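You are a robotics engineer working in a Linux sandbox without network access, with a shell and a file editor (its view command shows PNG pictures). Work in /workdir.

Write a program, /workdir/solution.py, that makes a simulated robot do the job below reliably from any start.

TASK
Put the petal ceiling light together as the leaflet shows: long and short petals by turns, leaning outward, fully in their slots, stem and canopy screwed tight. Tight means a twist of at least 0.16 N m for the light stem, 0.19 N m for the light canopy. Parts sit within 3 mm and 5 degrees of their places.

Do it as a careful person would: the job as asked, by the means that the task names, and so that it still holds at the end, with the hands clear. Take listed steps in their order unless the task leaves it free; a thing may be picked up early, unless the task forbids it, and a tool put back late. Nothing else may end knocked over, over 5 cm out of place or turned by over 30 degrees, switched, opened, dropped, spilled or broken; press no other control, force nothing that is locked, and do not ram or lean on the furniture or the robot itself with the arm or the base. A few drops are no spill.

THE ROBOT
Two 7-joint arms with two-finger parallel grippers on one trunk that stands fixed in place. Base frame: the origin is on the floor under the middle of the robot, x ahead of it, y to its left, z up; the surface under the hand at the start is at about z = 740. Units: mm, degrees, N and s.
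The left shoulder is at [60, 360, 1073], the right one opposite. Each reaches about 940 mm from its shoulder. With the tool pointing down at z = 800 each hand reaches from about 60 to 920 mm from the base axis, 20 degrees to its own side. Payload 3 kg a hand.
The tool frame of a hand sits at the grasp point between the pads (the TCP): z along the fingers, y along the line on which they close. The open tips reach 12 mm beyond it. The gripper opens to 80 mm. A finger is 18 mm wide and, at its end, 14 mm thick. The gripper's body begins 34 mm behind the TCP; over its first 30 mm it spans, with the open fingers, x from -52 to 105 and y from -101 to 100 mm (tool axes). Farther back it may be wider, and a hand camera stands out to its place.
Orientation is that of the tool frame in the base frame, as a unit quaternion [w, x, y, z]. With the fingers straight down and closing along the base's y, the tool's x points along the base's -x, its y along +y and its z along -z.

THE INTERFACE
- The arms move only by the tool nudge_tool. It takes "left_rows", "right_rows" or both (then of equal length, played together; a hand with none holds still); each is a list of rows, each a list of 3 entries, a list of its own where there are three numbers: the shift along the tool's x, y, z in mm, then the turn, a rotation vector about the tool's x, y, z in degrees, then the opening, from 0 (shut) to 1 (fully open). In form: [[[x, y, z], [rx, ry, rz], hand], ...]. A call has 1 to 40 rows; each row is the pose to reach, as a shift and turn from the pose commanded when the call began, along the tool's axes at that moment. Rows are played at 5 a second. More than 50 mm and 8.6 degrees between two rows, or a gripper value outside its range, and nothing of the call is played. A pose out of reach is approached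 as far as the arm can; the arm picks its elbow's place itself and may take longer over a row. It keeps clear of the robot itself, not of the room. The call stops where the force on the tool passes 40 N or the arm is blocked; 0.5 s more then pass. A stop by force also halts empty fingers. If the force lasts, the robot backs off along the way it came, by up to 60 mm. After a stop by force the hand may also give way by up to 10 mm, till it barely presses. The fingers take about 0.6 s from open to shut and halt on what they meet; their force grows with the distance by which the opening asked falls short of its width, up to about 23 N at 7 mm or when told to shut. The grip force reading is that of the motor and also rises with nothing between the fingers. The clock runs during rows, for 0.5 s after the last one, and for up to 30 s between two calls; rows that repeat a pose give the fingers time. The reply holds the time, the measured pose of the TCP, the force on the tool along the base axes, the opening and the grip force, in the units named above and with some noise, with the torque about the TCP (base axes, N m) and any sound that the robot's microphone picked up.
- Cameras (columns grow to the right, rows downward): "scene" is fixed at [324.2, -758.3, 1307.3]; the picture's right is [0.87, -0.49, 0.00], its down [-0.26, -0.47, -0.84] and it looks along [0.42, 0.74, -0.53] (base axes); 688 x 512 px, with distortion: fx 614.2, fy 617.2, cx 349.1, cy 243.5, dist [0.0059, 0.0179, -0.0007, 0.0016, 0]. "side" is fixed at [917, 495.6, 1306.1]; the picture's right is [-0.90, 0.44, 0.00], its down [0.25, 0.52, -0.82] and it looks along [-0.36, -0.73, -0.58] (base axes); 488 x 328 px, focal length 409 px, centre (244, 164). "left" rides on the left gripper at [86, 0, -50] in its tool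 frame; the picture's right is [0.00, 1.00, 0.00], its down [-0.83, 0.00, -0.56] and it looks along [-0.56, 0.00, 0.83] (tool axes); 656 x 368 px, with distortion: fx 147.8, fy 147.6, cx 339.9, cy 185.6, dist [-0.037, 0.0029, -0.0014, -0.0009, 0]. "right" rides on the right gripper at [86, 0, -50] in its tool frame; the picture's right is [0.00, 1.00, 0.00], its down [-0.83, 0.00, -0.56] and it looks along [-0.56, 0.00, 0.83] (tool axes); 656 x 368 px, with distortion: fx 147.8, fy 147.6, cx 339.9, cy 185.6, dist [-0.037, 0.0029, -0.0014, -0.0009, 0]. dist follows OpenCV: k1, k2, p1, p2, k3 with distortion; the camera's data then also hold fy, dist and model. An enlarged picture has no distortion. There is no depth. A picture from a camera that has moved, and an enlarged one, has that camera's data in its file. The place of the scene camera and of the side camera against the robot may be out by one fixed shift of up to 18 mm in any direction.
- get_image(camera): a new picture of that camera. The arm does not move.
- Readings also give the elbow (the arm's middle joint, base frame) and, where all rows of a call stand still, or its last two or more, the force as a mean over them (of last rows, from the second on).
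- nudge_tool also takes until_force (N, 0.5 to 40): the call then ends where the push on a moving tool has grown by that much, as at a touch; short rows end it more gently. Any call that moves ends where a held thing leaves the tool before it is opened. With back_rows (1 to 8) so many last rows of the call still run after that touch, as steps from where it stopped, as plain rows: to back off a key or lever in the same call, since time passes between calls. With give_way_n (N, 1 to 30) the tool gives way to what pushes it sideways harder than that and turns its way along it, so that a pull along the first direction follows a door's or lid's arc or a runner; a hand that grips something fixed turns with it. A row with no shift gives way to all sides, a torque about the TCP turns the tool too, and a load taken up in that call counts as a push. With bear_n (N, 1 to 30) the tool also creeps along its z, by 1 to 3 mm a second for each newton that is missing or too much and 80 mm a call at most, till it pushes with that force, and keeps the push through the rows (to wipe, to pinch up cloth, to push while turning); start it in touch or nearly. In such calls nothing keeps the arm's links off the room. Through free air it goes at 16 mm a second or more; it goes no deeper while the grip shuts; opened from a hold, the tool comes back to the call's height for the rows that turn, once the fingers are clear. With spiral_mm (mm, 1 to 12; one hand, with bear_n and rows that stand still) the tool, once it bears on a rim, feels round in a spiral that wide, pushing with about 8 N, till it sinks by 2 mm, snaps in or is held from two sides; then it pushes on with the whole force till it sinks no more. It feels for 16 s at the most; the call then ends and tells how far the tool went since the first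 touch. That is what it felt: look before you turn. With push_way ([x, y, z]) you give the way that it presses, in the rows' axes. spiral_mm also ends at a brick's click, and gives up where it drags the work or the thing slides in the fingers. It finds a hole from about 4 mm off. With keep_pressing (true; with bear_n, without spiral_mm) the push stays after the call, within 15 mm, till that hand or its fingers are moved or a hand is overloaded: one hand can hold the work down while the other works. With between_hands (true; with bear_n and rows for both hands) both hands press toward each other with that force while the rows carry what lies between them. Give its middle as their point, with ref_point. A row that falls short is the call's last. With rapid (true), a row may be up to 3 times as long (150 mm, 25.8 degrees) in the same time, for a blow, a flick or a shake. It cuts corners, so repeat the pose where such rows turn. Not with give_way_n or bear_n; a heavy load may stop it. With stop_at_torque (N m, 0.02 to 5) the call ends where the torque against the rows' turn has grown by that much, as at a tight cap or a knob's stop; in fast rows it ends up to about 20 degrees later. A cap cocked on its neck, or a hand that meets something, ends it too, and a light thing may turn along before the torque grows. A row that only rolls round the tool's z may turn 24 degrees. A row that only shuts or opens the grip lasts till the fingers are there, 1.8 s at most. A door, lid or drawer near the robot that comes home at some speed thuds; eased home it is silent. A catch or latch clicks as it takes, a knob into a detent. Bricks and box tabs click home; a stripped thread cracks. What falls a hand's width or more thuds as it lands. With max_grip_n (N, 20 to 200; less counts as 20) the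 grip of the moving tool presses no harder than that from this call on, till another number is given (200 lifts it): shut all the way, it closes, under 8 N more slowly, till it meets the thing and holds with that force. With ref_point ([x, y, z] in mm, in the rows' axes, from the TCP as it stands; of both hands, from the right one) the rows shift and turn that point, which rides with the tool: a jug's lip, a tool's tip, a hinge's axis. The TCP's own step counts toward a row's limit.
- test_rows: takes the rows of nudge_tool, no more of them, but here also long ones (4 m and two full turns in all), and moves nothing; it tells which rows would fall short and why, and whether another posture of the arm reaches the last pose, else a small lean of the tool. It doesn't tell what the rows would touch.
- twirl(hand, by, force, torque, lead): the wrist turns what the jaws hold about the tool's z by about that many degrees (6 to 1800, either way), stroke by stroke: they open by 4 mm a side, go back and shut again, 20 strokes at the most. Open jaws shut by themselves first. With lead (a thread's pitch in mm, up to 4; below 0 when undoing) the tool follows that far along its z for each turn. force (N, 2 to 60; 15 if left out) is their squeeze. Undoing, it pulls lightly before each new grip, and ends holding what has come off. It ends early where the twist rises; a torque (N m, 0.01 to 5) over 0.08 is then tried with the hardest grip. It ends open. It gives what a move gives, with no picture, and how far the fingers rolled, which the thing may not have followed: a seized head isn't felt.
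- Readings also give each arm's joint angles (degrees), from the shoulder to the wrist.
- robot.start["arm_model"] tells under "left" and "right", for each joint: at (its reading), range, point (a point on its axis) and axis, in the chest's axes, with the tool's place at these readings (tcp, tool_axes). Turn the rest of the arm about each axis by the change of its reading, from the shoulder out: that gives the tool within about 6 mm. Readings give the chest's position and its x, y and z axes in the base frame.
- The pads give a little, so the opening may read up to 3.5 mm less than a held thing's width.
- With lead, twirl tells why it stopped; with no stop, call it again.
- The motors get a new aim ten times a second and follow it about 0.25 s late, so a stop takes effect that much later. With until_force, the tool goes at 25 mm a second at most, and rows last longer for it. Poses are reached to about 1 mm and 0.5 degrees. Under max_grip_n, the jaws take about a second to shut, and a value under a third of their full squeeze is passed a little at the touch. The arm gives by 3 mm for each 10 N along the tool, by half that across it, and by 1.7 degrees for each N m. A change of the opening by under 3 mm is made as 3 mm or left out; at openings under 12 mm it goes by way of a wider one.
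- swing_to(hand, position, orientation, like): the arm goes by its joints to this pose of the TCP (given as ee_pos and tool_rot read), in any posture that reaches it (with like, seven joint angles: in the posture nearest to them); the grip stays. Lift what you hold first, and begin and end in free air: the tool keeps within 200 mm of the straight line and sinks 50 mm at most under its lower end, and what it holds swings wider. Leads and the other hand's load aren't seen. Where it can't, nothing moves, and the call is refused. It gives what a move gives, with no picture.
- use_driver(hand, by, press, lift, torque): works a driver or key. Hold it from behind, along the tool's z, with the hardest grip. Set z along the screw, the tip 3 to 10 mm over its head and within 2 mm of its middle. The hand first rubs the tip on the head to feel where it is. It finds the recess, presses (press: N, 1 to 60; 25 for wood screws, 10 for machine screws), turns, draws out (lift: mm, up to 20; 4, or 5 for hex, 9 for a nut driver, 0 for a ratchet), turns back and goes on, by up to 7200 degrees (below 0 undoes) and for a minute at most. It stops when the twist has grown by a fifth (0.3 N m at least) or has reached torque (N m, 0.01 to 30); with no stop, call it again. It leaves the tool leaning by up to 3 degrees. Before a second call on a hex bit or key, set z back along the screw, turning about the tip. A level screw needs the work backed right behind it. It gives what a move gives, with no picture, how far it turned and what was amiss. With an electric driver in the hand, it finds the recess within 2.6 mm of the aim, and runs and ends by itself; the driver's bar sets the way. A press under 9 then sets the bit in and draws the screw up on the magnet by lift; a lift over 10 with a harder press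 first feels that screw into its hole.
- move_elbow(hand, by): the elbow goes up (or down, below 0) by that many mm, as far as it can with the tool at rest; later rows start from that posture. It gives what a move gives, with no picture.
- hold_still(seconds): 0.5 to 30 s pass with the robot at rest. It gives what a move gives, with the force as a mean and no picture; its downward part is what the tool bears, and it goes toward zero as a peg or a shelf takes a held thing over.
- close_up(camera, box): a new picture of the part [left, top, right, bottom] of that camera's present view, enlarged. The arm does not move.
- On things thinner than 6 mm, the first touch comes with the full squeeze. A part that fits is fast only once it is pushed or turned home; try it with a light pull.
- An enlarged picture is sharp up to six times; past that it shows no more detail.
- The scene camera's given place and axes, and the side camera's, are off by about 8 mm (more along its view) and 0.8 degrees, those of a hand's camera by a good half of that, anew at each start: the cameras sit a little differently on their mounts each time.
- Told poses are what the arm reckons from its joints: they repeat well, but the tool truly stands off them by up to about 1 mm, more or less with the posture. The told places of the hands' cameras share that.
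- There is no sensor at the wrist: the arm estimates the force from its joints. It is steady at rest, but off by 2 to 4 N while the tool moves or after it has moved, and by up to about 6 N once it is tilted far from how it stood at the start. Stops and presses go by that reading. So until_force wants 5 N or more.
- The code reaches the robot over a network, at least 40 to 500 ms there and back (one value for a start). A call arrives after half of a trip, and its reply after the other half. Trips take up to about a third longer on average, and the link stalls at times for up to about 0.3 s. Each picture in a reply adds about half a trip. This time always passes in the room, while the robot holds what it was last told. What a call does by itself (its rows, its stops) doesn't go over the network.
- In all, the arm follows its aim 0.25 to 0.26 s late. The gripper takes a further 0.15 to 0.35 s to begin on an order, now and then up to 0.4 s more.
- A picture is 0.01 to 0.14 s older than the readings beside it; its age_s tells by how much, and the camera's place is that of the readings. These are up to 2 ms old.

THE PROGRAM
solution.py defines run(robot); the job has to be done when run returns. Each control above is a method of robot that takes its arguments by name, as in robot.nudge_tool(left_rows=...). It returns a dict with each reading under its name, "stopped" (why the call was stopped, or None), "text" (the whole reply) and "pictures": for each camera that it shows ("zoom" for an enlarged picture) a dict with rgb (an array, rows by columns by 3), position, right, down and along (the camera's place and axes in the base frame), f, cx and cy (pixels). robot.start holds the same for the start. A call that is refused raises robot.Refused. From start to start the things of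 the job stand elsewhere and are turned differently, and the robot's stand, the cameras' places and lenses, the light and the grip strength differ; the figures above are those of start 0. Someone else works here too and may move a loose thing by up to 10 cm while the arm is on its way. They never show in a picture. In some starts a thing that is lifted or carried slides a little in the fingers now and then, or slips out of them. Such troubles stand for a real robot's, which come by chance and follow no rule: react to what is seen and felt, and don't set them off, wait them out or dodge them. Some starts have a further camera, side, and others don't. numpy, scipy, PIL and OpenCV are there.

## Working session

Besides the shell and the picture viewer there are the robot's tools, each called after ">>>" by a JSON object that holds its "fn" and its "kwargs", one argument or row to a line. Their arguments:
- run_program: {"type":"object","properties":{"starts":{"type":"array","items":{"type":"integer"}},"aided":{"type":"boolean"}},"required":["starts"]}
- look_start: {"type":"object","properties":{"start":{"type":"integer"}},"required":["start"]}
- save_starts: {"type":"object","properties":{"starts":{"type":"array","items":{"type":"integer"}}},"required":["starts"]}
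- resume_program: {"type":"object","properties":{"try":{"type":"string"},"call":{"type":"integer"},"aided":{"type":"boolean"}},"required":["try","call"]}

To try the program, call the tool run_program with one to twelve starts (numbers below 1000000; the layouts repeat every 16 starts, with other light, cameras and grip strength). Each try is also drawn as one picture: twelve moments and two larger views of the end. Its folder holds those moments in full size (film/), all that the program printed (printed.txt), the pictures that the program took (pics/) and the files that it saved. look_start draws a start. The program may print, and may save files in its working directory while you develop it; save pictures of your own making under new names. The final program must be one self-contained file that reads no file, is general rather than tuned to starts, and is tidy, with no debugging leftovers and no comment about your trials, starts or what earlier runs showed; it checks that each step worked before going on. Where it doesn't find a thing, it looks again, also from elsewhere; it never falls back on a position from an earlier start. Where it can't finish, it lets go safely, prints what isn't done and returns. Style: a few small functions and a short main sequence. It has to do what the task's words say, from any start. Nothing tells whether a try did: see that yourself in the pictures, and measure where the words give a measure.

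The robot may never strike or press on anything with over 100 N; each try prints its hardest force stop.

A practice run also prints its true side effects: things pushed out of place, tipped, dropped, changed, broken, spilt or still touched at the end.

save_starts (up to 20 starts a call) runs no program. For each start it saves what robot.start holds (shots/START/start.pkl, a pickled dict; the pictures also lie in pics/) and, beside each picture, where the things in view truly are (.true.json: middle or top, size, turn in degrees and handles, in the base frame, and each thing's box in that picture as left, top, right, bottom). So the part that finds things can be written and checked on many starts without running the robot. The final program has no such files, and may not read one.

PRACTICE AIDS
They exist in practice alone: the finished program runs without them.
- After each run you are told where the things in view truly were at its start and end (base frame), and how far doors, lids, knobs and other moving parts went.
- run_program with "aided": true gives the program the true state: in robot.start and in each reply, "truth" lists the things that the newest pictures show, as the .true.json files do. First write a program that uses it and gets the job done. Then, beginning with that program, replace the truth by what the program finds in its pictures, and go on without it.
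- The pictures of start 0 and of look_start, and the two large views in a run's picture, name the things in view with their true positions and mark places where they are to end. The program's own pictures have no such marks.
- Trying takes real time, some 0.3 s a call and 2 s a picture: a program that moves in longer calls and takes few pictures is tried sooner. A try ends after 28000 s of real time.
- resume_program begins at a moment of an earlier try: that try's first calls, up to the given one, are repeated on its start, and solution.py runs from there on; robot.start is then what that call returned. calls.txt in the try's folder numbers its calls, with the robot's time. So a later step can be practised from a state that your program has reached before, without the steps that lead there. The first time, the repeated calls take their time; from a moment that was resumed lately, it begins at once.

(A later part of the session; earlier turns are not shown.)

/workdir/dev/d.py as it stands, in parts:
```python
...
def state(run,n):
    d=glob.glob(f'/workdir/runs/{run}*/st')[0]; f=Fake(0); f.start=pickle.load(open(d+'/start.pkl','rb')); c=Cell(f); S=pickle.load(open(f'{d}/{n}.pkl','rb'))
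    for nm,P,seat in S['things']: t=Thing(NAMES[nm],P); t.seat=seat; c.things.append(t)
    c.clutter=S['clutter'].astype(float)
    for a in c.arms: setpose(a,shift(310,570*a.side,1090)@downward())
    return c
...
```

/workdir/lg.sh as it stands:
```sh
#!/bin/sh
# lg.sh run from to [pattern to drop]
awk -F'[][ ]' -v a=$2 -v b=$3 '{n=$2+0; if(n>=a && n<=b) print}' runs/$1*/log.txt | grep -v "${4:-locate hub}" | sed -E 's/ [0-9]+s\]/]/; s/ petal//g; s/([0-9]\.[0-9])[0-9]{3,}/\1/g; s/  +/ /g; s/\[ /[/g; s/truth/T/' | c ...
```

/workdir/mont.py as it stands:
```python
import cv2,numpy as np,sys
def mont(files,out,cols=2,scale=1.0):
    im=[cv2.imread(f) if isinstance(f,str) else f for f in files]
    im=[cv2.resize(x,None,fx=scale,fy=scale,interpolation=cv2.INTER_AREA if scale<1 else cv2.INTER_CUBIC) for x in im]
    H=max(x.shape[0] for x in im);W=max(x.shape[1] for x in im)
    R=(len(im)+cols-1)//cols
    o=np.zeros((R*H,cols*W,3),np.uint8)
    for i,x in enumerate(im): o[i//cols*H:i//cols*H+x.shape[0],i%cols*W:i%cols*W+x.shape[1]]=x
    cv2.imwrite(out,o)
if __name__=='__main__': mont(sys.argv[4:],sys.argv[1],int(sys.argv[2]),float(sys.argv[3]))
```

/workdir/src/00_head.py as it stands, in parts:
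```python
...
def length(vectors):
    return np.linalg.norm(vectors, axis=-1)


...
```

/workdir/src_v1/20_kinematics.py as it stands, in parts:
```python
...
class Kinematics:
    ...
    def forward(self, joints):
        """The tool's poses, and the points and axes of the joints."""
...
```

```bash
cd /workdir; ./lg.sh 020_start38 195 305 "locate hub" 170; grep -h hub_follows runs/020_start3[568]/log.txt | cut -c1-170
```

```text
[199] hub_follows (5, 8.0) True [1.3 0.9 0. 0. -0. -2.9] [361.2 -301.2 914.7] [0.01, 0.38, 0.34]
[202] done [('ri', 1), ('st', 1), ('ca', 0)] cpu100
[202] INSTALL canopy
[202] chose mount canopy[797 -176 764] right
[210] locate canopy[796 -177 765] [-1. -0.8 1.2 0. 0.1 1.1] s0.87 T[0.6 1.5 0.9]
[210] grasp w56/70@29 tilt0 c1.0 5.3
[214] locate canopy[796 -177 765] [-0.1 -0.3 0.2 -0.1 -0. 1.5] s0.87 T[0.6 1.8 0.7]
[218] touch left [-0. 0.6 0. ] [1.3, 0.7, 0.7]
[219] closed right 55.4 [1.2, 1.2, 0.5]
[223] held right 0 True [-0.1 -0.8 0.4 0. -0.7 -0.2] s0.62 gap55.4 T[0.7 2.4 0.2]
[223] set_down canopy[796 -178 920]
[229] touch left [0.2 0. -5.9] [0.5, 0.8, 1.1]
[231] done [('ri', 1), ('st', 1), ('ca', 0)] cpu107
[231] INSTALL canopy
[231] chose mount canopy[740 -360 758] right
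[235] locate canopy[740 -360 758] [-0.2 -0.2 -0.1 -0.1 0.4 -0.8] s0.84 T[1.2 2.1 0.1]
[235] grasp w56/70@29 tilt0 c1.0 5.1
[238] locate canopy[740 -360 758] [-0. 0.1 0.1 0. 0.1 1. ] s0.82 T[1.2 2. 0. ]
[241] touch left [0.1 -0.4 0.1] [0.3, 0.9, 0.2]
[242] closed right 55.7 [0.6, 1.5, 0.6]
[245] held right 0 True [0.2 -0. 0.2 0.1 -0.4 0.3] s0.69 gap55.7 T[0.5 2.1 0.3]
[245] set_down canopy[740 -360 912]
[250] touch left [-0.5 -0.1 -6.4] [0.2, 1.8, 0.1]
[252] done [('ri', 1), ('st', 1), ('ca', 0)] cpu112
[252] INSTALL canopy
[252] chose mount canopy[740 -360 758] right
[257] locate canopy[740 -359 757] [-0.3 0.2 -1.1 0. 0.1 0.5] s0.83 T[1. 1.3 0.6]
[257] grasp w56/70@29 tilt0 c1.0 8.1
[261] locate canopy[740 -359 757] [0.1 -0. 0. 0. 0. 1.2] s0.82 T[0.9 1.3 0.6]
[265] touch left [0. -0.6 -0.9] [0.4, 2.3, 0.5]
[266] closed right 55.0 [-0.2, 1.9, 3.0]
[269] held right 0 True [1. -1.1 0.7 0.1 -0.8 0.5] s0.65 gap55.0 T[0.2 1.7 -0.1]
[269] set_down canopy[741 -361 911]
[275] touch left [-0.2 0.1 -6.1] [-1.3, -0.5, 0.2]
[277] done [('ri', 1), ('st', 1), ('ca', 0)] cpu117
[277] INSTALL canopy
[277] chose mount canopy[740 -360 758] right
[282] locate canopy[739 -360 757] [-1. 0.6 -0.6 -0.1 0.1 -2.4] s0.82 T[1.1 1.6 0.6]
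[282] grasp w56/70@29 tilt0 c1.0 11.1
[286] locate canopy[739 -360 758] [0. -0.1 0.1 0.1 0.1 0.3] s0.81 T[1. 1.6 0.4]
[288] touch left [-0. 0.5 -0.1] [0.3, 2.3, 0.5]
[289] closed right 55.0 [0.3, 2.5, 0.8]
[292] held right 0 True [0.2 -0.2 0.4 -0.4 -0.7 0.6] s0.68 gap55.0 T[1. 1.6 -0.2]
[292] set_down canopy[740 -360 912]
[298] touch left [-0.5 0.3 -6.2] [-0.2, 1.7, 0.4]
[300] done [('ri', 1), ('st', 1), ('ca', 0)] cpu123
[300] INSTALL canopy
[300] chose mount canopy[740 -360 758] left
[302] TROUBLE Trouble the canopy cannot be looked at @ install mount examine views_of
[302] INSTALL canopy
[302] chose mount canopy[740 -360 758] right
[185 645s]   hub_follows (7,) True [-0.6  0.3 -0.1 -0.   0.  -4.7] [687.2 -16.5 914.1] [-0.06, -0.14, 0.28]
[196 658s]   hub_follows (5, 8.0) False [ 0.9  0.5  0.  -0.   0.  -1.8] [686.3 -17.2 913. ] [0.07, -0.16, 0.16]
[277 1078s]   hub_follows (12, 8.0) True [ 0.1  0.8  0.   0.  -0.  -4.5] [689.6 -15.7 955. ] [0.03, 0.01, 0.43]
[155 516s]   hub_follows (7,) True [-2.3 -1.2  0.1  0.   0.  -5.2] [ 514.5 -130.   914.2] [0.04, -0.05, 0.2]
[160 520s]   hub_follows (5, 8.0) True [ 0.4  3.1  0.1  0.   0.  -4.4] [ 513.8 -128.9  914.2] [-0.17, 0.05, 0.16]
[210 708s]   hub_follows (12, 8.0) True [ 0.6 -0.7  0.1  0.  -0.  -7.3] [ 513.8 -128.   954.8] [-0.03, 0.25, 0.51]
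[194 617s]   hub_follows (7,) True [-0.8  0.6  0.  -0.  -0.  -4.3] [ 360.9 -301.6  914.9] [-0.13, 0.23, 0.32]
[199 621s]   hub_follows (5, 8.0) True [ 1.3  0.9  0.   0.  -0.  -2.9] [ 361.2 -301.2  914.7] [0.01, 0.38, 0.34]
```

```bash
cd /workdir; grep "short \[" runs/020_start33/log.txt | cut -c150-420; ./lg.sh 020_start33 170 291 "XX" 120 | grep "hub"; cd dev; python3 - <<'E'
from d import *
c=state('020_start33',109); a=c.arms[0]; K=a.kinematics
j=np.array([[26.1,75.8,-10.4,25.4,-4.6,74.8,75.9]]); T,p,ax=K.forward(j); print(T[0][:3,3],T[0][:3,2],K.low,K.high)
for j4 in (15,20,25,30,35,40,44,50,55): j[0,3]=j4; T,p,ax=K.forward(j); print(j4,length(p[0,5]-p[0,1]).round(1),end='; ')
E
```

```text
.7  44.  -10.9  73.   82.2] ['right hand out of reach, approached as far as the arm can: row 1 (row 1: the arm is stretched; short by 5.0 mm and 3.0 degrees)', "right joints allow a turn about the tool's z of: [40.0, -290.0]"]
[182] locate hub[596 -25 757] [-0.6 0.4 0. 0. 0. -1.4] s0.90 T[1.4 -0.4 14.7]
[189] locate hub[596 -25 757] [0.2 -0. -0.1 0. 0. 0.1] s0.91 T[1.3 -0.5 14.8]
[195] hub_follows (7,) True [-0.8 -0.3 -0.1 0. 0. 4.9] [595.4 -24.5 914.6] [-0.17, -0.02, 0.39]
[196] locate hub[595 -25 757] [0. -0. -0. 0. 0. 2.1] s0.75 T[0.8 0.4 14.9]
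[200] hub_follows (5, 8.0) True [0.1 0.1 -0. 0. 0. -0.7] [595.3 -25.9 914.5] [-0.21, 0.05, 0.41]
[252] locate hub[595 -26 757] [-0.3 -0.5 0. 0. -0. 2. ] s0.72 T[0.6 0.9 14.9]
[255] locate hub[595 -25 757] [0.3 0.6 -0. 0. 0. -0.1] s0.70 T[0.9 0.3 14.9]
[272] locate hub[594 -25 757] [-0.6 1. 0. -0. 0. -0.8] s0.70 T[1. 0.1 14.9]
[280] locate hub[594 -25 757] [0.4 -0.3 -0. 0. 0. -0.2] s0.69 T[0.6 0. 14.9]
[286] hub_follows (12, 8.0) True [0.3 -1.1 -0.1 0. 0. -5.6] [594.5 -25.4 955.5] [-0.11, -0.01, 0.55]
[833.15 -75.44 885.8 ] [ 0.17 -0.2  -0.97] [-154.  -89. -154.   44. -154.  -25. -203.] [154.  89. 154. 166. 154. 171. 113.]
15 715.6; 20 718.1; 25 719.3; 30 719.1; 35 717.5; 40 714.6; 44 711.3; 50 704.7; 55 697.8; 
```

```bash
cd /workdir && ls && wc -l src/*.py dev/*.py && cat mk.sh
```

```text
__pycache__
b.sh
data
dev
lg.sh
mk.sh
mont.py
pics
runs
shots
solution.py
src
src_v1
start0
tr.py
v
## context 4
Petal blade has V section (creased) - model refit. resume works (dev/resume.txt -> runs/N/st/<call>.pkl). ./lg.sh run from to [drop-pattern] shows log compactly. dev/ed.py sub/fn edit helpers. d.state(run,n), near(c,x,y).
Starts in one run_program call run in parallel; real time = .3/call + 2/picture + CPU.
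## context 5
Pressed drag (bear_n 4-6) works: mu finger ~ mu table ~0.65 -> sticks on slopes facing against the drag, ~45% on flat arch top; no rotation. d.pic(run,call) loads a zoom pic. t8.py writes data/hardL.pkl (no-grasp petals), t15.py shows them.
   100 src/00_head.py
   160 src/05_shapes.py
   260 src/10_vision.py
   200 src/15_search.py
    48 src/20_kinematics.py
    79 src/25_room.py
   246 src/30_arm.py
   156 src/35_looking.py
   163 src/40_grasps.py
   342 src/45_handling.py
   134 src/50_main.py
    20 dev/c1.py
    41 dev/d.py
    24 dev/e1.py
    25 dev/e2.py
    39 dev/e3.py
    36 dev/e4.py
    11 dev/e5.py
    24 dev/e6.py
    28 dev/e7.py
    26 dev/e8.py
    17 dev/e9.py
    11 dev/ed.py
    10 dev/extra.py
    35 dev/fs.py
    26 dev/g1.py
    58 dev/g2.py
    24 dev/g3.py
    38 dev/geo.py
    59 dev/lib0.py
    31 dev/lib1.py
    19 dev/lib2.py
    11 dev/map.py
   150 dev/p.py
    15 dev/pv.py
     7 dev/t1.py
    13 dev/t10.py
     4 dev/t11.py
    15 dev/t12.py
    11 dev/t13.py
    16 dev/t14.py
    14 dev/t15.py
    10 dev/t16.py
     7 dev/t17.py
    15 dev/t18.py
    15 dev/t2.py
    29 dev/t3.py
    11 dev/t4.py
    24 dev/t5.py
    10 dev/t6.py
    14 dev/t7.py
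    21 dev/t8.py
    13 dev/t9.py
    88 dev/wrap.py
  3003 total
#!/bin/sh
cd /workdir; cat src/*.py > solution.py; [ "$1" = final ] || cat dev/wrap.py >> solution.py; python3 -m py_compile solution.py && wc -l solution.py
```

```bash
cd /workdir && cat src/00_head.py src/05_shapes.py src/10_vision.py
```

```text
"""Put the petal ceiling light together: ring, short petals, long petals, stem, canopy.

The parts are found by fitting their shapes to the outlines in the hand cameras' pictures.
Poses are 4 x 4 matrices in the base frame; lengths are in mm and angles in degrees.
"""
import collections
import contextlib
import copy
import functools
import itertools

import cv2
import numpy as np
from scipy import ndimage
from scipy.spatial import cKDTree
from scipy.spatial.transform import Rotation

TABLE, TABLE_EDGE = 740.0, 295.0
HANDS = ("right", "left")
ARM_RADIUS = 72.0
APPROACH, HOVER = 60.0, 35.0
PITCH, PRESS = 1.25, 8.0
AWKWARD = 8.0
UP = np.array([0.0, 0.0, 1.0])


class Trouble(Exception):
    """A step did not work out."""


class Lost(Trouble):
    """The table is not as it was thought to be."""


# ---------------------------------------------------------------- geometry

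def pose(place=(0, 0, 0), axes=None):
    out = np.eye(4)
    out[:3, 3] = place
    if axes is not None:
        out[:3, :3] = axes
    return out


def shift(x=0.0, y=0.0, z=0.0):
    return pose((x, y, z))


def turn(x=0.0, y=0.0, z=0.0):
    """The pose that turns by a rotation vector."""
    return pose(axes=cv2.Rodrigues(np.radians([x, y, z], dtype=float))[0])


def twist(of):
    """Shift and rotation vector of a pose."""
    return np.r_[of[:3, 3], Rotation.from_matrix(of[:3, :3]).as_rotvec(degrees=True)]


def untwist(six):
    return shift(*six[:3]) @ turn(*six[3:6])


def inverse(of):
    return np.linalg.inv(of)


def moved(by, points):
    return np.asarray(points) @ np.swapaxes(by[..., :3, :3], -1, -2) + (
        by[:3, 3] if by.ndim == 2 else by[..., None, :3, 3])


def length(vectors):
    return np.linalg.norm(vectors, axis=-1)


def unit(vectors):
    vectors = np.asarray(vectors, float)
    return vectors / (length(vectors)[..., None] + 1e-12)


def tool_pose(place, along, closing):
    """The tool at a place, fingers along one direction, closing as near as may be along another."""
    z = unit(along)
    x = unit(np.cross(closing, z))
    return pose(place, np.c_[x, np.cross(z, x), z])


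def downward(yaw=0.0, pitch=0.0):
    """Fingers down; with yaw 0 the camera looks ahead, and pitch swings the fingers that way."""
    return turn(z=yaw) @ turn(y=180 - pitch)


def spins(step, up_to=360):
    return [turn(z=angle) for angle in range(0, up_to, step)]


def ramp(value, zero, one):
    return np.clip((value - zero) / (one - zero), 0, 1)


# ---------------------------------------------------------------- shapes of the things

class Shape:
    """A body lofted through cross sections, with points along its edges and on its skin.

    `marks` are closed lines on upward faces (slots, holes, rims) that show in pictures too.
    """

    def __init__(self, name, colour, sections, marks=(), spacing=2.5):
        self.name, self.colour = name, colour
        self.sections = np.array(sections, float)
        rings, corners = self.sections.shape[:2]
        self.vertices = self.sections.reshape(-1, 3)
        self.middle = (self.vertices.min(0) + self.vertices.max(0)) / 2
        self.radius = length(self.vertices - self.middle).max()
        index = np.arange(rings * corners).reshape(rings, corners)
        beside = np.roll(index, -1, 1)
        quads = np.stack([index[:-1], beside[:-1], beside[1:], index[1:]], -1).reshape(-1, 4)
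        self.faces = list(quads) + [index[0, ::-1], index[-1]]
        self.normals = np.array([unit(np.cross(corners, np.roll(corners, -1, 0)).sum(0))
                                 for corners in (self.vertices[face] for face in self.faces)])
        self.edges = self._edge_points(spacing)
        self.marks = self._mark_points(marks, spacing)
        skin = np.vstack([polygon_points(self.vertices[face], spacing) for face in self.faces])
        self.skin = thinned(skin, spacing)
        self.probe = thinned(skin, 7)

    def _edge_points(self, spacing):
        """Rows of: point, direction, and the normals of the two faces that meet there."""
        normals = {}
        for face, normal in zip(self.faces, self.normals):
            for ends in zip(face, np.roll(face, -1)):
                normals.setdefault(tuple(sorted(ends)), []).append(normal)
        return np.array([[point, unit(self.vertices[b] - self.vertices[a]), *pair]
                         for (a, b), pair in normals.items()
                         for point in line_points(self.vertices[a], self.vertices[b], spacing)])

    @staticmethod
    def _mark_points(marks, spacing):
        return np.array([[point, unit(b - a)] for line in marks
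                         for a, b in zip(line, np.roll(line, -1, 0))
                         for point in line_points(a, b, spacing)]).reshape(-1, 2, 3)


def line_points(a, b, spacing):
    count = max(1, round(length(b - a) / spacing))
    return a + np.outer((np.arange(count) + 0.5) / count, b - a)


def polygon_points(corners, spacing):
    """Points all over a convex polygon."""
    middle = corners.mean(0)
    steps = int(length(corners - middle).max() / spacing) + 1
    rings = [middle + (corners - middle) * (k + 1) / steps for k in range(steps)]
    return np.vstack([corners] + [line_points(a, b, spacing) for ring in rings[::-1]
                                  for a, b in zip(ring, np.roll(ring, -1, 0))])


def thinned(points, cell):
    _, first = np.unique(np.floor(points / cell).astype(int), axis=0, return_index=True)
    return points[first]


def circle(radius, height, corners=36):
    angle = np.arange(corners) * 2 * np.pi / corners
    return np.c_[radius * np.cos(angle), radius * np.sin(angle), np.full(corners, height)]


def oblong(thick, wide, height=0.0):
    return np.array([[u * thick / 2, v * wide / 2, height]
                     for u, v in ((1, -1), (1, 1), (-1, 1), (-1, -1))])


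def block_shape(name, colour, size, spacing=4.0):
    return Shape(name, colour, [oblong(*size[:2]), oblong(*size)], spacing=spacing)


def round_shape(name, colour, outline, marks=()):
    return Shape(name, colour, [circle(r, z) for r, z in outline], marks)


def creased(thick, wide, height=0.0, crease=0.0):
    """An oblong whose middle stands out along x."""
    return np.array([[u * thick / 2 + crease * (0.5 - abs(v)), v * wide / 2, height]
                     for u in (1, -1) for v in (-u, 0, u)])


def petal_shape(name, colour, blade):
    """Origin at the root of the tab, z up along the tab, x the way the blade leans.

    `blade` lists x, z and width where its facets meet.
    """
    slope = np.degrees(np.arctan2(*np.diff(np.array(blade)[:, :2], axis=0).T))
    slope = np.r_[slope[0], (slope[:-1] + slope[1:]) / 2, slope[-1]]
    sections = [creased(1.7, 11, -TAB_LENGTH), creased(3.2, TAB_WIDTH, 1.5 - TAB_LENGTH), creased(3.2, TAB_WIDTH)]
    sections += [moved(shift(x, 0, z) @ turn(y=lean), creased(1.3, width, 0, 1.55))
                 for (x, z, width), lean in zip(blade, slope)]
    shape = Shape(name, colour, sections)
    shape.spine = np.array([(0, -TAB_LENGTH, TAB_WIDTH)] + blade)
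    return shape


TAB_WIDTH, TAB_LENGTH = 12.9, 20.0
HUB_TOP, POST_TOP, RING_HEIGHT, STEM_HEIGHT, CANOPY_HEIGHT = 26.0, 64.0, 30.0, 138.0, 36.0
SLOTS = [turn(z=36 * k) @ shift(40, 0, HUB_TOP) for k in range(10)]

SHORT = petal_shape("short petal", "copper", [
    (0.6, 0.4, 13.8), (5.66, 4.46, 19.87), (20.1, 15.3, 26.17), (34.41, 30.4, 34.26), (44.46, 49.8, 39.13),
    (48.05, 67.65, 34.24), (48.87, 83.43, 6.4)])
LONG = petal_shape("long petal", "brass", [
    (1.0, 0.8, 13.8), (7.89, 7.9, 19.78), (28.07, 23.06, 31.96), (47.94, 44.01, 41.9), (61.93, 71.09, 47.94),
    (66.87, 96.03, 41.97), (67.85, 118.04, 7.95)])
PETALS = (SHORT, LONG)
HUB = round_shape("hub", "brass", [(52, 8), (52, HUB_TOP)],
                  [moved(slot, oblong(3.5, 13.6)) for slot in SLOTS] + [circle(52, HUB_TOP)])
POST = round_shape("post", "brass", [(4, HUB_TOP), (4, POST_TOP)])
RING = round_shape("ring", "white", [(24, 0), (24, RING_HEIGHT)],
                   [circle(4.5, RING_HEIGHT, 16), circle(24, RING_HEIGHT)])
STEM = round_shape("stem", "brass", [(11, 0), (11, 18), (9.4, 20), (9.4, 98), (11, 100), (11, 130),
                                     (3.7, 130.1), (3.7, STEM_HEIGHT)])
CANOPY = round_shape("canopy", "canopy", [(16, 0), (16, 15), (28, 20), (28, CANOPY_HEIGHT)],
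                     [circle(26, CANOPY_HEIGHT), circle(4, CANOPY_HEIGHT, 16)])
RACK = block_shape("rack", "wood", (300, 91, 22))
BOARD = block_shape("board", "wood", (240, 64, 8))
LEAFLET = Shape("leaflet", "white", [oblong(4, 410) + (2, 0, 0), oblong(4, 410, 257) + (156.5, 0, 0)], spacing=6)
FOOT = Shape("leaflet's foot", "white", [oblong(160, 410, z) + (82, 0, 0) for z in (0, 4)], spacing=6)

# The parts in the leaflet's order, how far each goes into its seat, and where the round ones sit.
PARTS = {RING: 1, SHORT: 5, LONG: 5, STEM: 1, CANOPY: 1}
SCREWED = (STEM, CANOPY)
ENTRY = {RING: POST_TOP - HUB_TOP, SHORT: 16.0, LONG: 16.0, STEM: 9.0, CANOPY: 9.0}
SEAT_HEIGHT = {RING: HUB_TOP, STEM: HUB_TOP + RING_HEIGHT, CANOPY: HUB_TOP + RING_HEIGHT + 130}

# Parts of a hand in its tool frame, as ranges of x, y and z; a finger's y counts from its pad.
FINGER = [((-9, 9), (0, 15), (4, 12)), ((-9.5, 9.5), (0, 18), (-4, 4)), ((-10, 10), (0, 21), (-13, -4)),
          ((-10.5, 10.5), (0, 26), (-34, -13))]
PALM = [((-20, 20), (-102, 102), (-60, -34)), ((-28, 28), (-102, 102), (-160, -60)),
        ((-52, -20), (-16, 16), (-80, -40)), ((20, 106), (-13, 13), (-90, -43)), ((-48, 48), (-48, 48), (-290, -98))]
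# Balls inside those parts: x, y, z and radius.
FINGER_BALLS = [(0, 7.5, 4.5, 8.5), (0, 9, -3, 9.5), (0, 11, -13, 10.5), (0, 15, -24, 11.5)]
PALM_BALLS = [(0, 82, -54, 24), (0, 50, -54, 24), (0, 17, -54, 24), (93, 0, -56, 18), (65, 0, -56, 18), (37, 0, -56, 18),
              (-39, 0, -53, 18), (0, 74, -88, 33), (0, 74, -131, 33), (93, 0, -77, 18), (0, 0, -146, 52)]


def box_shape(ranges):
    (left, right), (near, far), heights = ranges
    middle = ((left + right) / 2, (near + far) / 2, 0)
    return Shape("hand", None, [oblong(right - left, far - near, z) + middle for z in heights], spacing=5)


PALM_SHAPES = list(map(box_shape, PALM))
FINGER_SHAPE = Shape("finger", None, [oblong(18, far - near, z) + (0, (near + far) / 2, 0) for z, near, far in (
    (-34, 12, 27), (-22.1, 12, 27), (-22, 17, 27), (-5.7, 8.5, 17), (-5.6, 0, 17), (12, 0, 14.5))], spacing=4)


def hand_solids(tool, gap):
    fingers = [(FINGER_SHAPE, tool @ turn(z=side) @ shift(y=gap / 2)) for side in (0, 180)]
    return fingers + [(shape, tool) for shape in PALM_SHAPES]


# ---------------------------------------------------------------- pictures and outline fitting

class Camera:
    """What is learnt about a camera: its offset from the told place and the table's colour in it."""

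    def __init__(self, name):
        self.name = name
        self.offset, self.learnt = np.eye(4), False
        self.table_colour = np.array([0.11, 0.28])

    def learn_table_colour(self, views):
        """Take the commonest colour in pictures of the table."""
        colours = np.vstack([view.chroma()[::4, ::4, :2].reshape(-1, 2) for view in views])
        self.table_colour = np.median(colours, 0)
        for width in (0.2, 0.1, 0.05, 0.05, 0.05):
            self.table_colour = colours[length(colours - self.table_colour) < width].mean(0)
        for view in views:
            view.maps.clear()


class View:
    """One undistorted picture. `nearness` is one over the depth of known things in it."""

    def __init__(self, camera, picture):
        self.camera, self.rgb = camera, picture["rgb"]
        self.told = told_pose(picture)
        self.focal = picture["f"]
        self.centre = np.array([picture["cx"], picture["cy"]]) - 0.5
        self.nearness = np.zeros(self.rgb.shape[:2], np.float32)
        self.tone = np.uint16(cv2.GaussianBlur(np.sqrt(self.rgb.astype(np.float32)), (0, 0), 0.6) * 256)
        self.maps = {}

    @property
    def pose(self):
        return self.told @ self.camera.offset

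    def depth(self, points):
        return (points - self.pose[:3, 3]) @ self.pose[:3, 2]

    def project(self, points):
        seen = moved(inverse(self.pose), points)
        return seen[..., :2] / np.maximum(seen[..., 2:], 1e-3) * self.focal + self.centre

    def at(self, image, pixels, outside=0):
        """The values of an image at the nearest pixels."""
        height, width = image.shape[:2]
        u, v = np.moveaxis(np.rint(np.clip(pixels, -1, 1e4)).astype(np.int32), -1, 0)
        values = image[np.clip(v, 0, height - 1), np.clip(u, 0, width - 1)]
        values[(u < 0) | (v < 0) | (u >= width) | (v >= height)] = outside
        return values

    def open_at(self, pixels, depth):
        return (self.at(self.nearness, pixels, 1) * np.maximum(depth - 2, 1) < 1) & (depth > 10)

    def shows(self, points):
        return self.open_at(self.project(points), self.depth(points))

    def silhouette(self, shape, where):
        mask = np.zeros(self.nearness.shape, np.uint8)
        corners = moved(where, shape.vertices)
        if self.depth(corners).min() > 5:
            pixels = np.rint(self.project(corners) * 8).astype(np.int32)
            for face in shape.faces:
                cv2.fillConvexPoly(mask, pixels[face], 1, shift=3)
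        return mask

    def among(self, solids):
        """This view, with (shape, pose) pairs that hide what lies behind them."""
        nearness, size = np.zeros_like(self.nearness), self.nearness.shape[::-1]
        for shape, where in solids:
            local = inverse(self.pose) @ where
            corners, pixels = moved(local, shape.vertices), self.project(moved(where, shape.vertices))
            for face, normal in zip(shape.faces, shape.normals @ local[:3, :3].T):
                distance = normal @ corners[face[0]]
                if distance > -0.5 or corners[face, 2].min() < 5:
                    continue
                low = np.maximum(pixels[face].min(0), 0).astype(int)
                high = np.minimum(pixels[face].max(0) + 2, size).astype(int)
                if (high > low).all():
                    u, v = ((np.arange(*span) - c) / self.focal for *span, c in zip(low, high, self.centre))
                    mask = np.zeros((len(v), len(u)), np.uint8)
                    cv2.fillConvexPoly(mask, np.rint(pixels[face] - low).astype(np.int32), 1)
                    plane = (normal[0] * u + normal[1] * v[:, None] + normal[2]) / distance
                    patch = nearness[low[1]:high[1], low[0]:high[0]]
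                    np.maximum(patch, np.minimum(plane, 1 / corners[face, 2].min()) * mask, out=patch)
        out = copy.copy(self)
        out.nearness = np.maximum(self.nearness, grown(nearness, 2))
        return out

    def without(self, solids):
        """This view, with all that is in line with these (shape, pose) pairs blanked out."""
        out = copy.copy(self)
        for shape, where in solids:
            out.nearness = np.maximum(out.nearness, grown(self.silhouette(shape, where), 4))
        return out

    def chroma(self):
        """Log red/green, log green/blue and log green."""
        logs = np.log(cv2.GaussianBlur(self.rgb.astype(np.float32), (0, 0), 0.7) + 3)
        return np.dstack([logs[..., 0] - logs[..., 1], logs[..., 1] - logs[..., 2], logs[..., 1]])

    def colour(self, name):
        """How much each pixel looks like a material, from 0 to 255."""
        if name not in self.maps:
            red, yellow, light = np.moveaxis(self.chroma() - np.r_[self.camera.table_colour, 0], -1, 0)
            self.maps[name] = np.uint8(255 * COLOURS[name](red, yellow, light))
        return self.maps[name]


COLOURS = {
    "brass": lambda r, y, l: ramp(y - 0.5 * r, 0.36, 0.52) * ramp(r - 0.2 * y, 0.24, 0.14),
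    "copper": lambda r, y, l: ramp(r, 0.2, 0.32) * ramp(r - 0.62 * y, 0.04, 0.16) * ramp(y - 0.3 * r, -0.15, -0.03),
    "wood": lambda r, y, l: ramp(r, 0.04, 0.08) * ramp(r, 0.3, 0.22) * ramp(y, 0.06, 0.13) * ramp(y, 0.62, 0.5),
    "canopy": lambda *pixel: np.maximum(COLOURS["brass"](*pixel), COLOURS["white"](*pixel)),
    "white": lambda r, y, l: ramp(y, -0.1, -0.18) * ramp(abs(r + 0.07), 0.16, 0.1) * ramp(l, 3.9, 4.3),
    "table": lambda r, y, l: ramp(r, 0.08, 0.04) * ramp(r, -0.15, -0.09) * ramp(y, -0.16, -0.1) * ramp(y, 0.36, 0.26),
}


def told_pose(picture):
    axes = np.array([picture["right"], picture["down"], picture["along"]]).T
    return pose(picture["position"], Rotation.from_matrix(axes).as_matrix())


def grown(mask, pixels):
    return cv2.dilate(mask, np.ones((2 * pixels + 1,) * 2, np.uint8))


def outline(view, shape, where):
    """Points of the shape that should show as edges.

    Gives them with their outward normals across the line of sight, and which are on the silhouette.
    """
    eye = moved(inverse(where), view.pose[:3, 3])
    points, along, one, other = np.swapaxes(shape.edges, 0, 1)
    rim = ((points - eye) * one).sum(1) * ((points - eye) * other).sum(1) < 0
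    points, normals = points[rim], unit(np.cross(along[rim], points[rim] - eye))
    normals *= np.sign((normals * (one + other)[rim]).sum(1))[:, None]
    just_outside = points + normals * (2.2 * length(points - eye) / view.focal)[:, None]
    rim = view.at(view.silhouette(shape, where), view.project(moved(where, just_outside))) == 0
    marks, along = np.swapaxes(shape.marks[shape.marks[:, 0, 2] < eye[2]], 0, 1)
    points = moved(where, np.vstack([points[rim], marks]))
    normals = np.vstack([normals[rim], unit(np.cross(along, marks - eye))]) @ where[:3, :3].T
    on_rim = np.arange(len(points)) < rim.sum()
    shown = view.shows(points)
    return points[shown], normals[shown], on_rim[shown]


def find_edges(view, shape, where, reach):
    """Search across the outline for the picture's edges.

    Gives points, normals, the way to the edge in mm, the edge's strength (0 to 1) and mm per pixel.
    """
    points, normals, on_rim = outline(view, shape, where)
    if len(points) == 0:
        return points, normals, np.zeros(0), np.zeros(0), np.zeros(0)
    pixels = view.project(points)
    across = view.project(points + 0.1 * normals) - pixels
    pixel_size = 0.1 / length(across)
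    across = unit(across)
    half = int(np.clip(reach / np.median(pixel_size), 2, 40) * 2)
    steps = np.arange(-half - 4, half + 5) * 0.5
    lines = pixels[:, None] + across[:, None] * steps[:, None]
    sideways = (across[:, ::-1] * [1, -1])[:, None]

    def profile(image):
        return sum(cv2.remap(image, (lines + k * sideways).astype(np.float32), None, cv2.INTER_LINEAR,
                             borderMode=cv2.BORDER_REPLICATE) / 765 for k in (-1, 0, 1))

    tone, material = profile(view.tone), profile(view.colour(shape.colour))
    contrast = length(tone[:, 6:-2] - tone[:, 2:-6])
    glaring = 0.35 * profile(view.colour("wood")) if shape.colour in ("brass", "copper") else 0
    likely = (0.1 + 0.9 * np.maximum(material, glaring)[:, :-8]) * (1 - 0.7 * material[:, 8:])
    likely[~on_rim] = 1
    likely *= view.open_at(lines[:, 4:-4], view.depth(points)[:, None] - 3)
    peak = contrast >= ndimage.maximum_filter1d(contrast, 3, axis=1)
    peak[:, [0, -1]] = False
    score = np.tanh(contrast / 1.5) * likely * peak
    best = np.clip((score * (1 - 0.5 * (steps[4:-4] * 2 / half) ** 2)).argmax(1), 1, 2 * half - 1)
    rows = np.arange(len(best))
    before, top, after = (contrast[rows, best + k] for k in (-1, 0, 1))
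    between = np.clip(0.5 * (after - before) / (2 * top - before - after + 1e-6), -0.5, 0.5)
    way = (steps[best + 4] + 0.5 * between) * pixel_size
    return points, normals, way, ramp(score[rows, best], 0.08, 0.4), pixel_size


def motion_rows(points, normals, frame):
    """How far each point moves along its normal for each small shift and turn of a frame."""
    points, normals = moved(inverse(frame), points), normals @ frame[:3, :3]
    return np.c_[normals, np.radians(np.cross(points, normals))]


def robust_step(rows, way, weight, noise, reach, so_far, leeway):
    """Least squares that ignores stray edges and keeps within about `leeway` of the first guess."""
    stiffness = 1 / np.square(leeway)
    step = np.zeros(len(leeway))
    for width in reach * np.array([1, 0.6, 0.4, 0.25, 0.25]):
        trust = weight / noise ** 2 / (1 + ((rows @ step - way) / np.maximum(width, noise)) ** 2) ** 2
        step = np.linalg.solve((rows.T * trust) @ rows + np.diag(stiffness),
                               (rows.T * trust) @ way - stiffness * so_far)
    return step


SURE = 0.85
FREE = (20, 20, 20, 20, 20, 20)
UPRIGHT = (20, 20, 1, 0.001, 0.001, 20)
LEVEL = (20, 20, 0.05, 0.001, 0.001, 20)
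FIXED = (0.001,) * 6
ONE_EYED = (20, 20, 0.4, 1, 1, 20)


def fit(shape, guess, views, reaches=(4, 2, 1, 0.6), leeway=FREE):
    """Move the shape till its outline lies on the pictures' edges.

    Gives its pose and the share of its outline that does. `leeway` holds along the shape's axes;
    if ONE_EYED, along the line of sight, as a single picture tells little about distance.
    """
    about, where, support = shift(*shape.middle), guess, 0.0
    if leeway is ONE_EYED:
        eye = inverse(guess) @ views[0].pose
        about = tool_pose(shape.middle, shape.middle - eye[:3, 3], eye[:3, 0])
    for reach in reaches:
        found = [find_edges(view, shape, where, reach) for view in views]
        if sum(len(edges[0]) for edges in found) < 20:
            return guess, 0.0
        points, normals, way, strength, pixel_size = map(np.concatenate, zip(*found))
        rows = motion_rows(points, normals, where @ about)
        so_far = twist(inverse(guess @ about) @ where @ about)
        step = robust_step(rows, way, strength, 0.1 + pixel_size, reach, so_far, leeway)
        where = where @ about @ untwist(step) @ inverse(about)
        support = np.mean(strength * (abs(rows @ step - way) < 0.25 + 0.9 * pixel_size))
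    return where, support


def best_fit(shape, guesses, views, leeway=FREE, enough=SURE):
    """Fit from several guesses, till one has enough support; a later one has to be clearly better."""
    best = guesses[0], 0.0
    for guess in guesses:
        where, support = fit(shape, guess, views, (8, 6, 4, 3, 2, 1.2), leeway)
        if support > best[1] + 0.03:
            best = where, support
        if best[1] > enough:
            break
    return best


def calibrate(camera, hub, views, reaches):
    """Learn the camera's offset from views of the hub from several sides; gives the hub's pose."""
    hub, leeway = shift(z=TABLE - hub[2, 3]) @ hub, (20, 20, 0.001, 0.001, 0.001, 20, 4, 4, 4, 0.5, 0.5, 0.5)
    for reach in reaches:
        found = [find_edges(view, HUB, hub, reach) for view in views]
        rows = np.vstack([np.c_[motion_rows(*edges[:2], hub), -motion_rows(*edges[:2], view.pose)]
                          for view, edges in zip(views, found)])
        _, _, way, strength, pixel_size = map(np.concatenate, zip(*found))
        so_far = np.r_[np.zeros(6), twist(camera.offset)]
        step = robust_step(rows, way, strength / 30, 0.1 + pixel_size, reach, so_far, leeway)
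        hub, camera.offset = hub @ untwist(step[:6]), camera.offset @ untwist(step[6:])
    return hub
```

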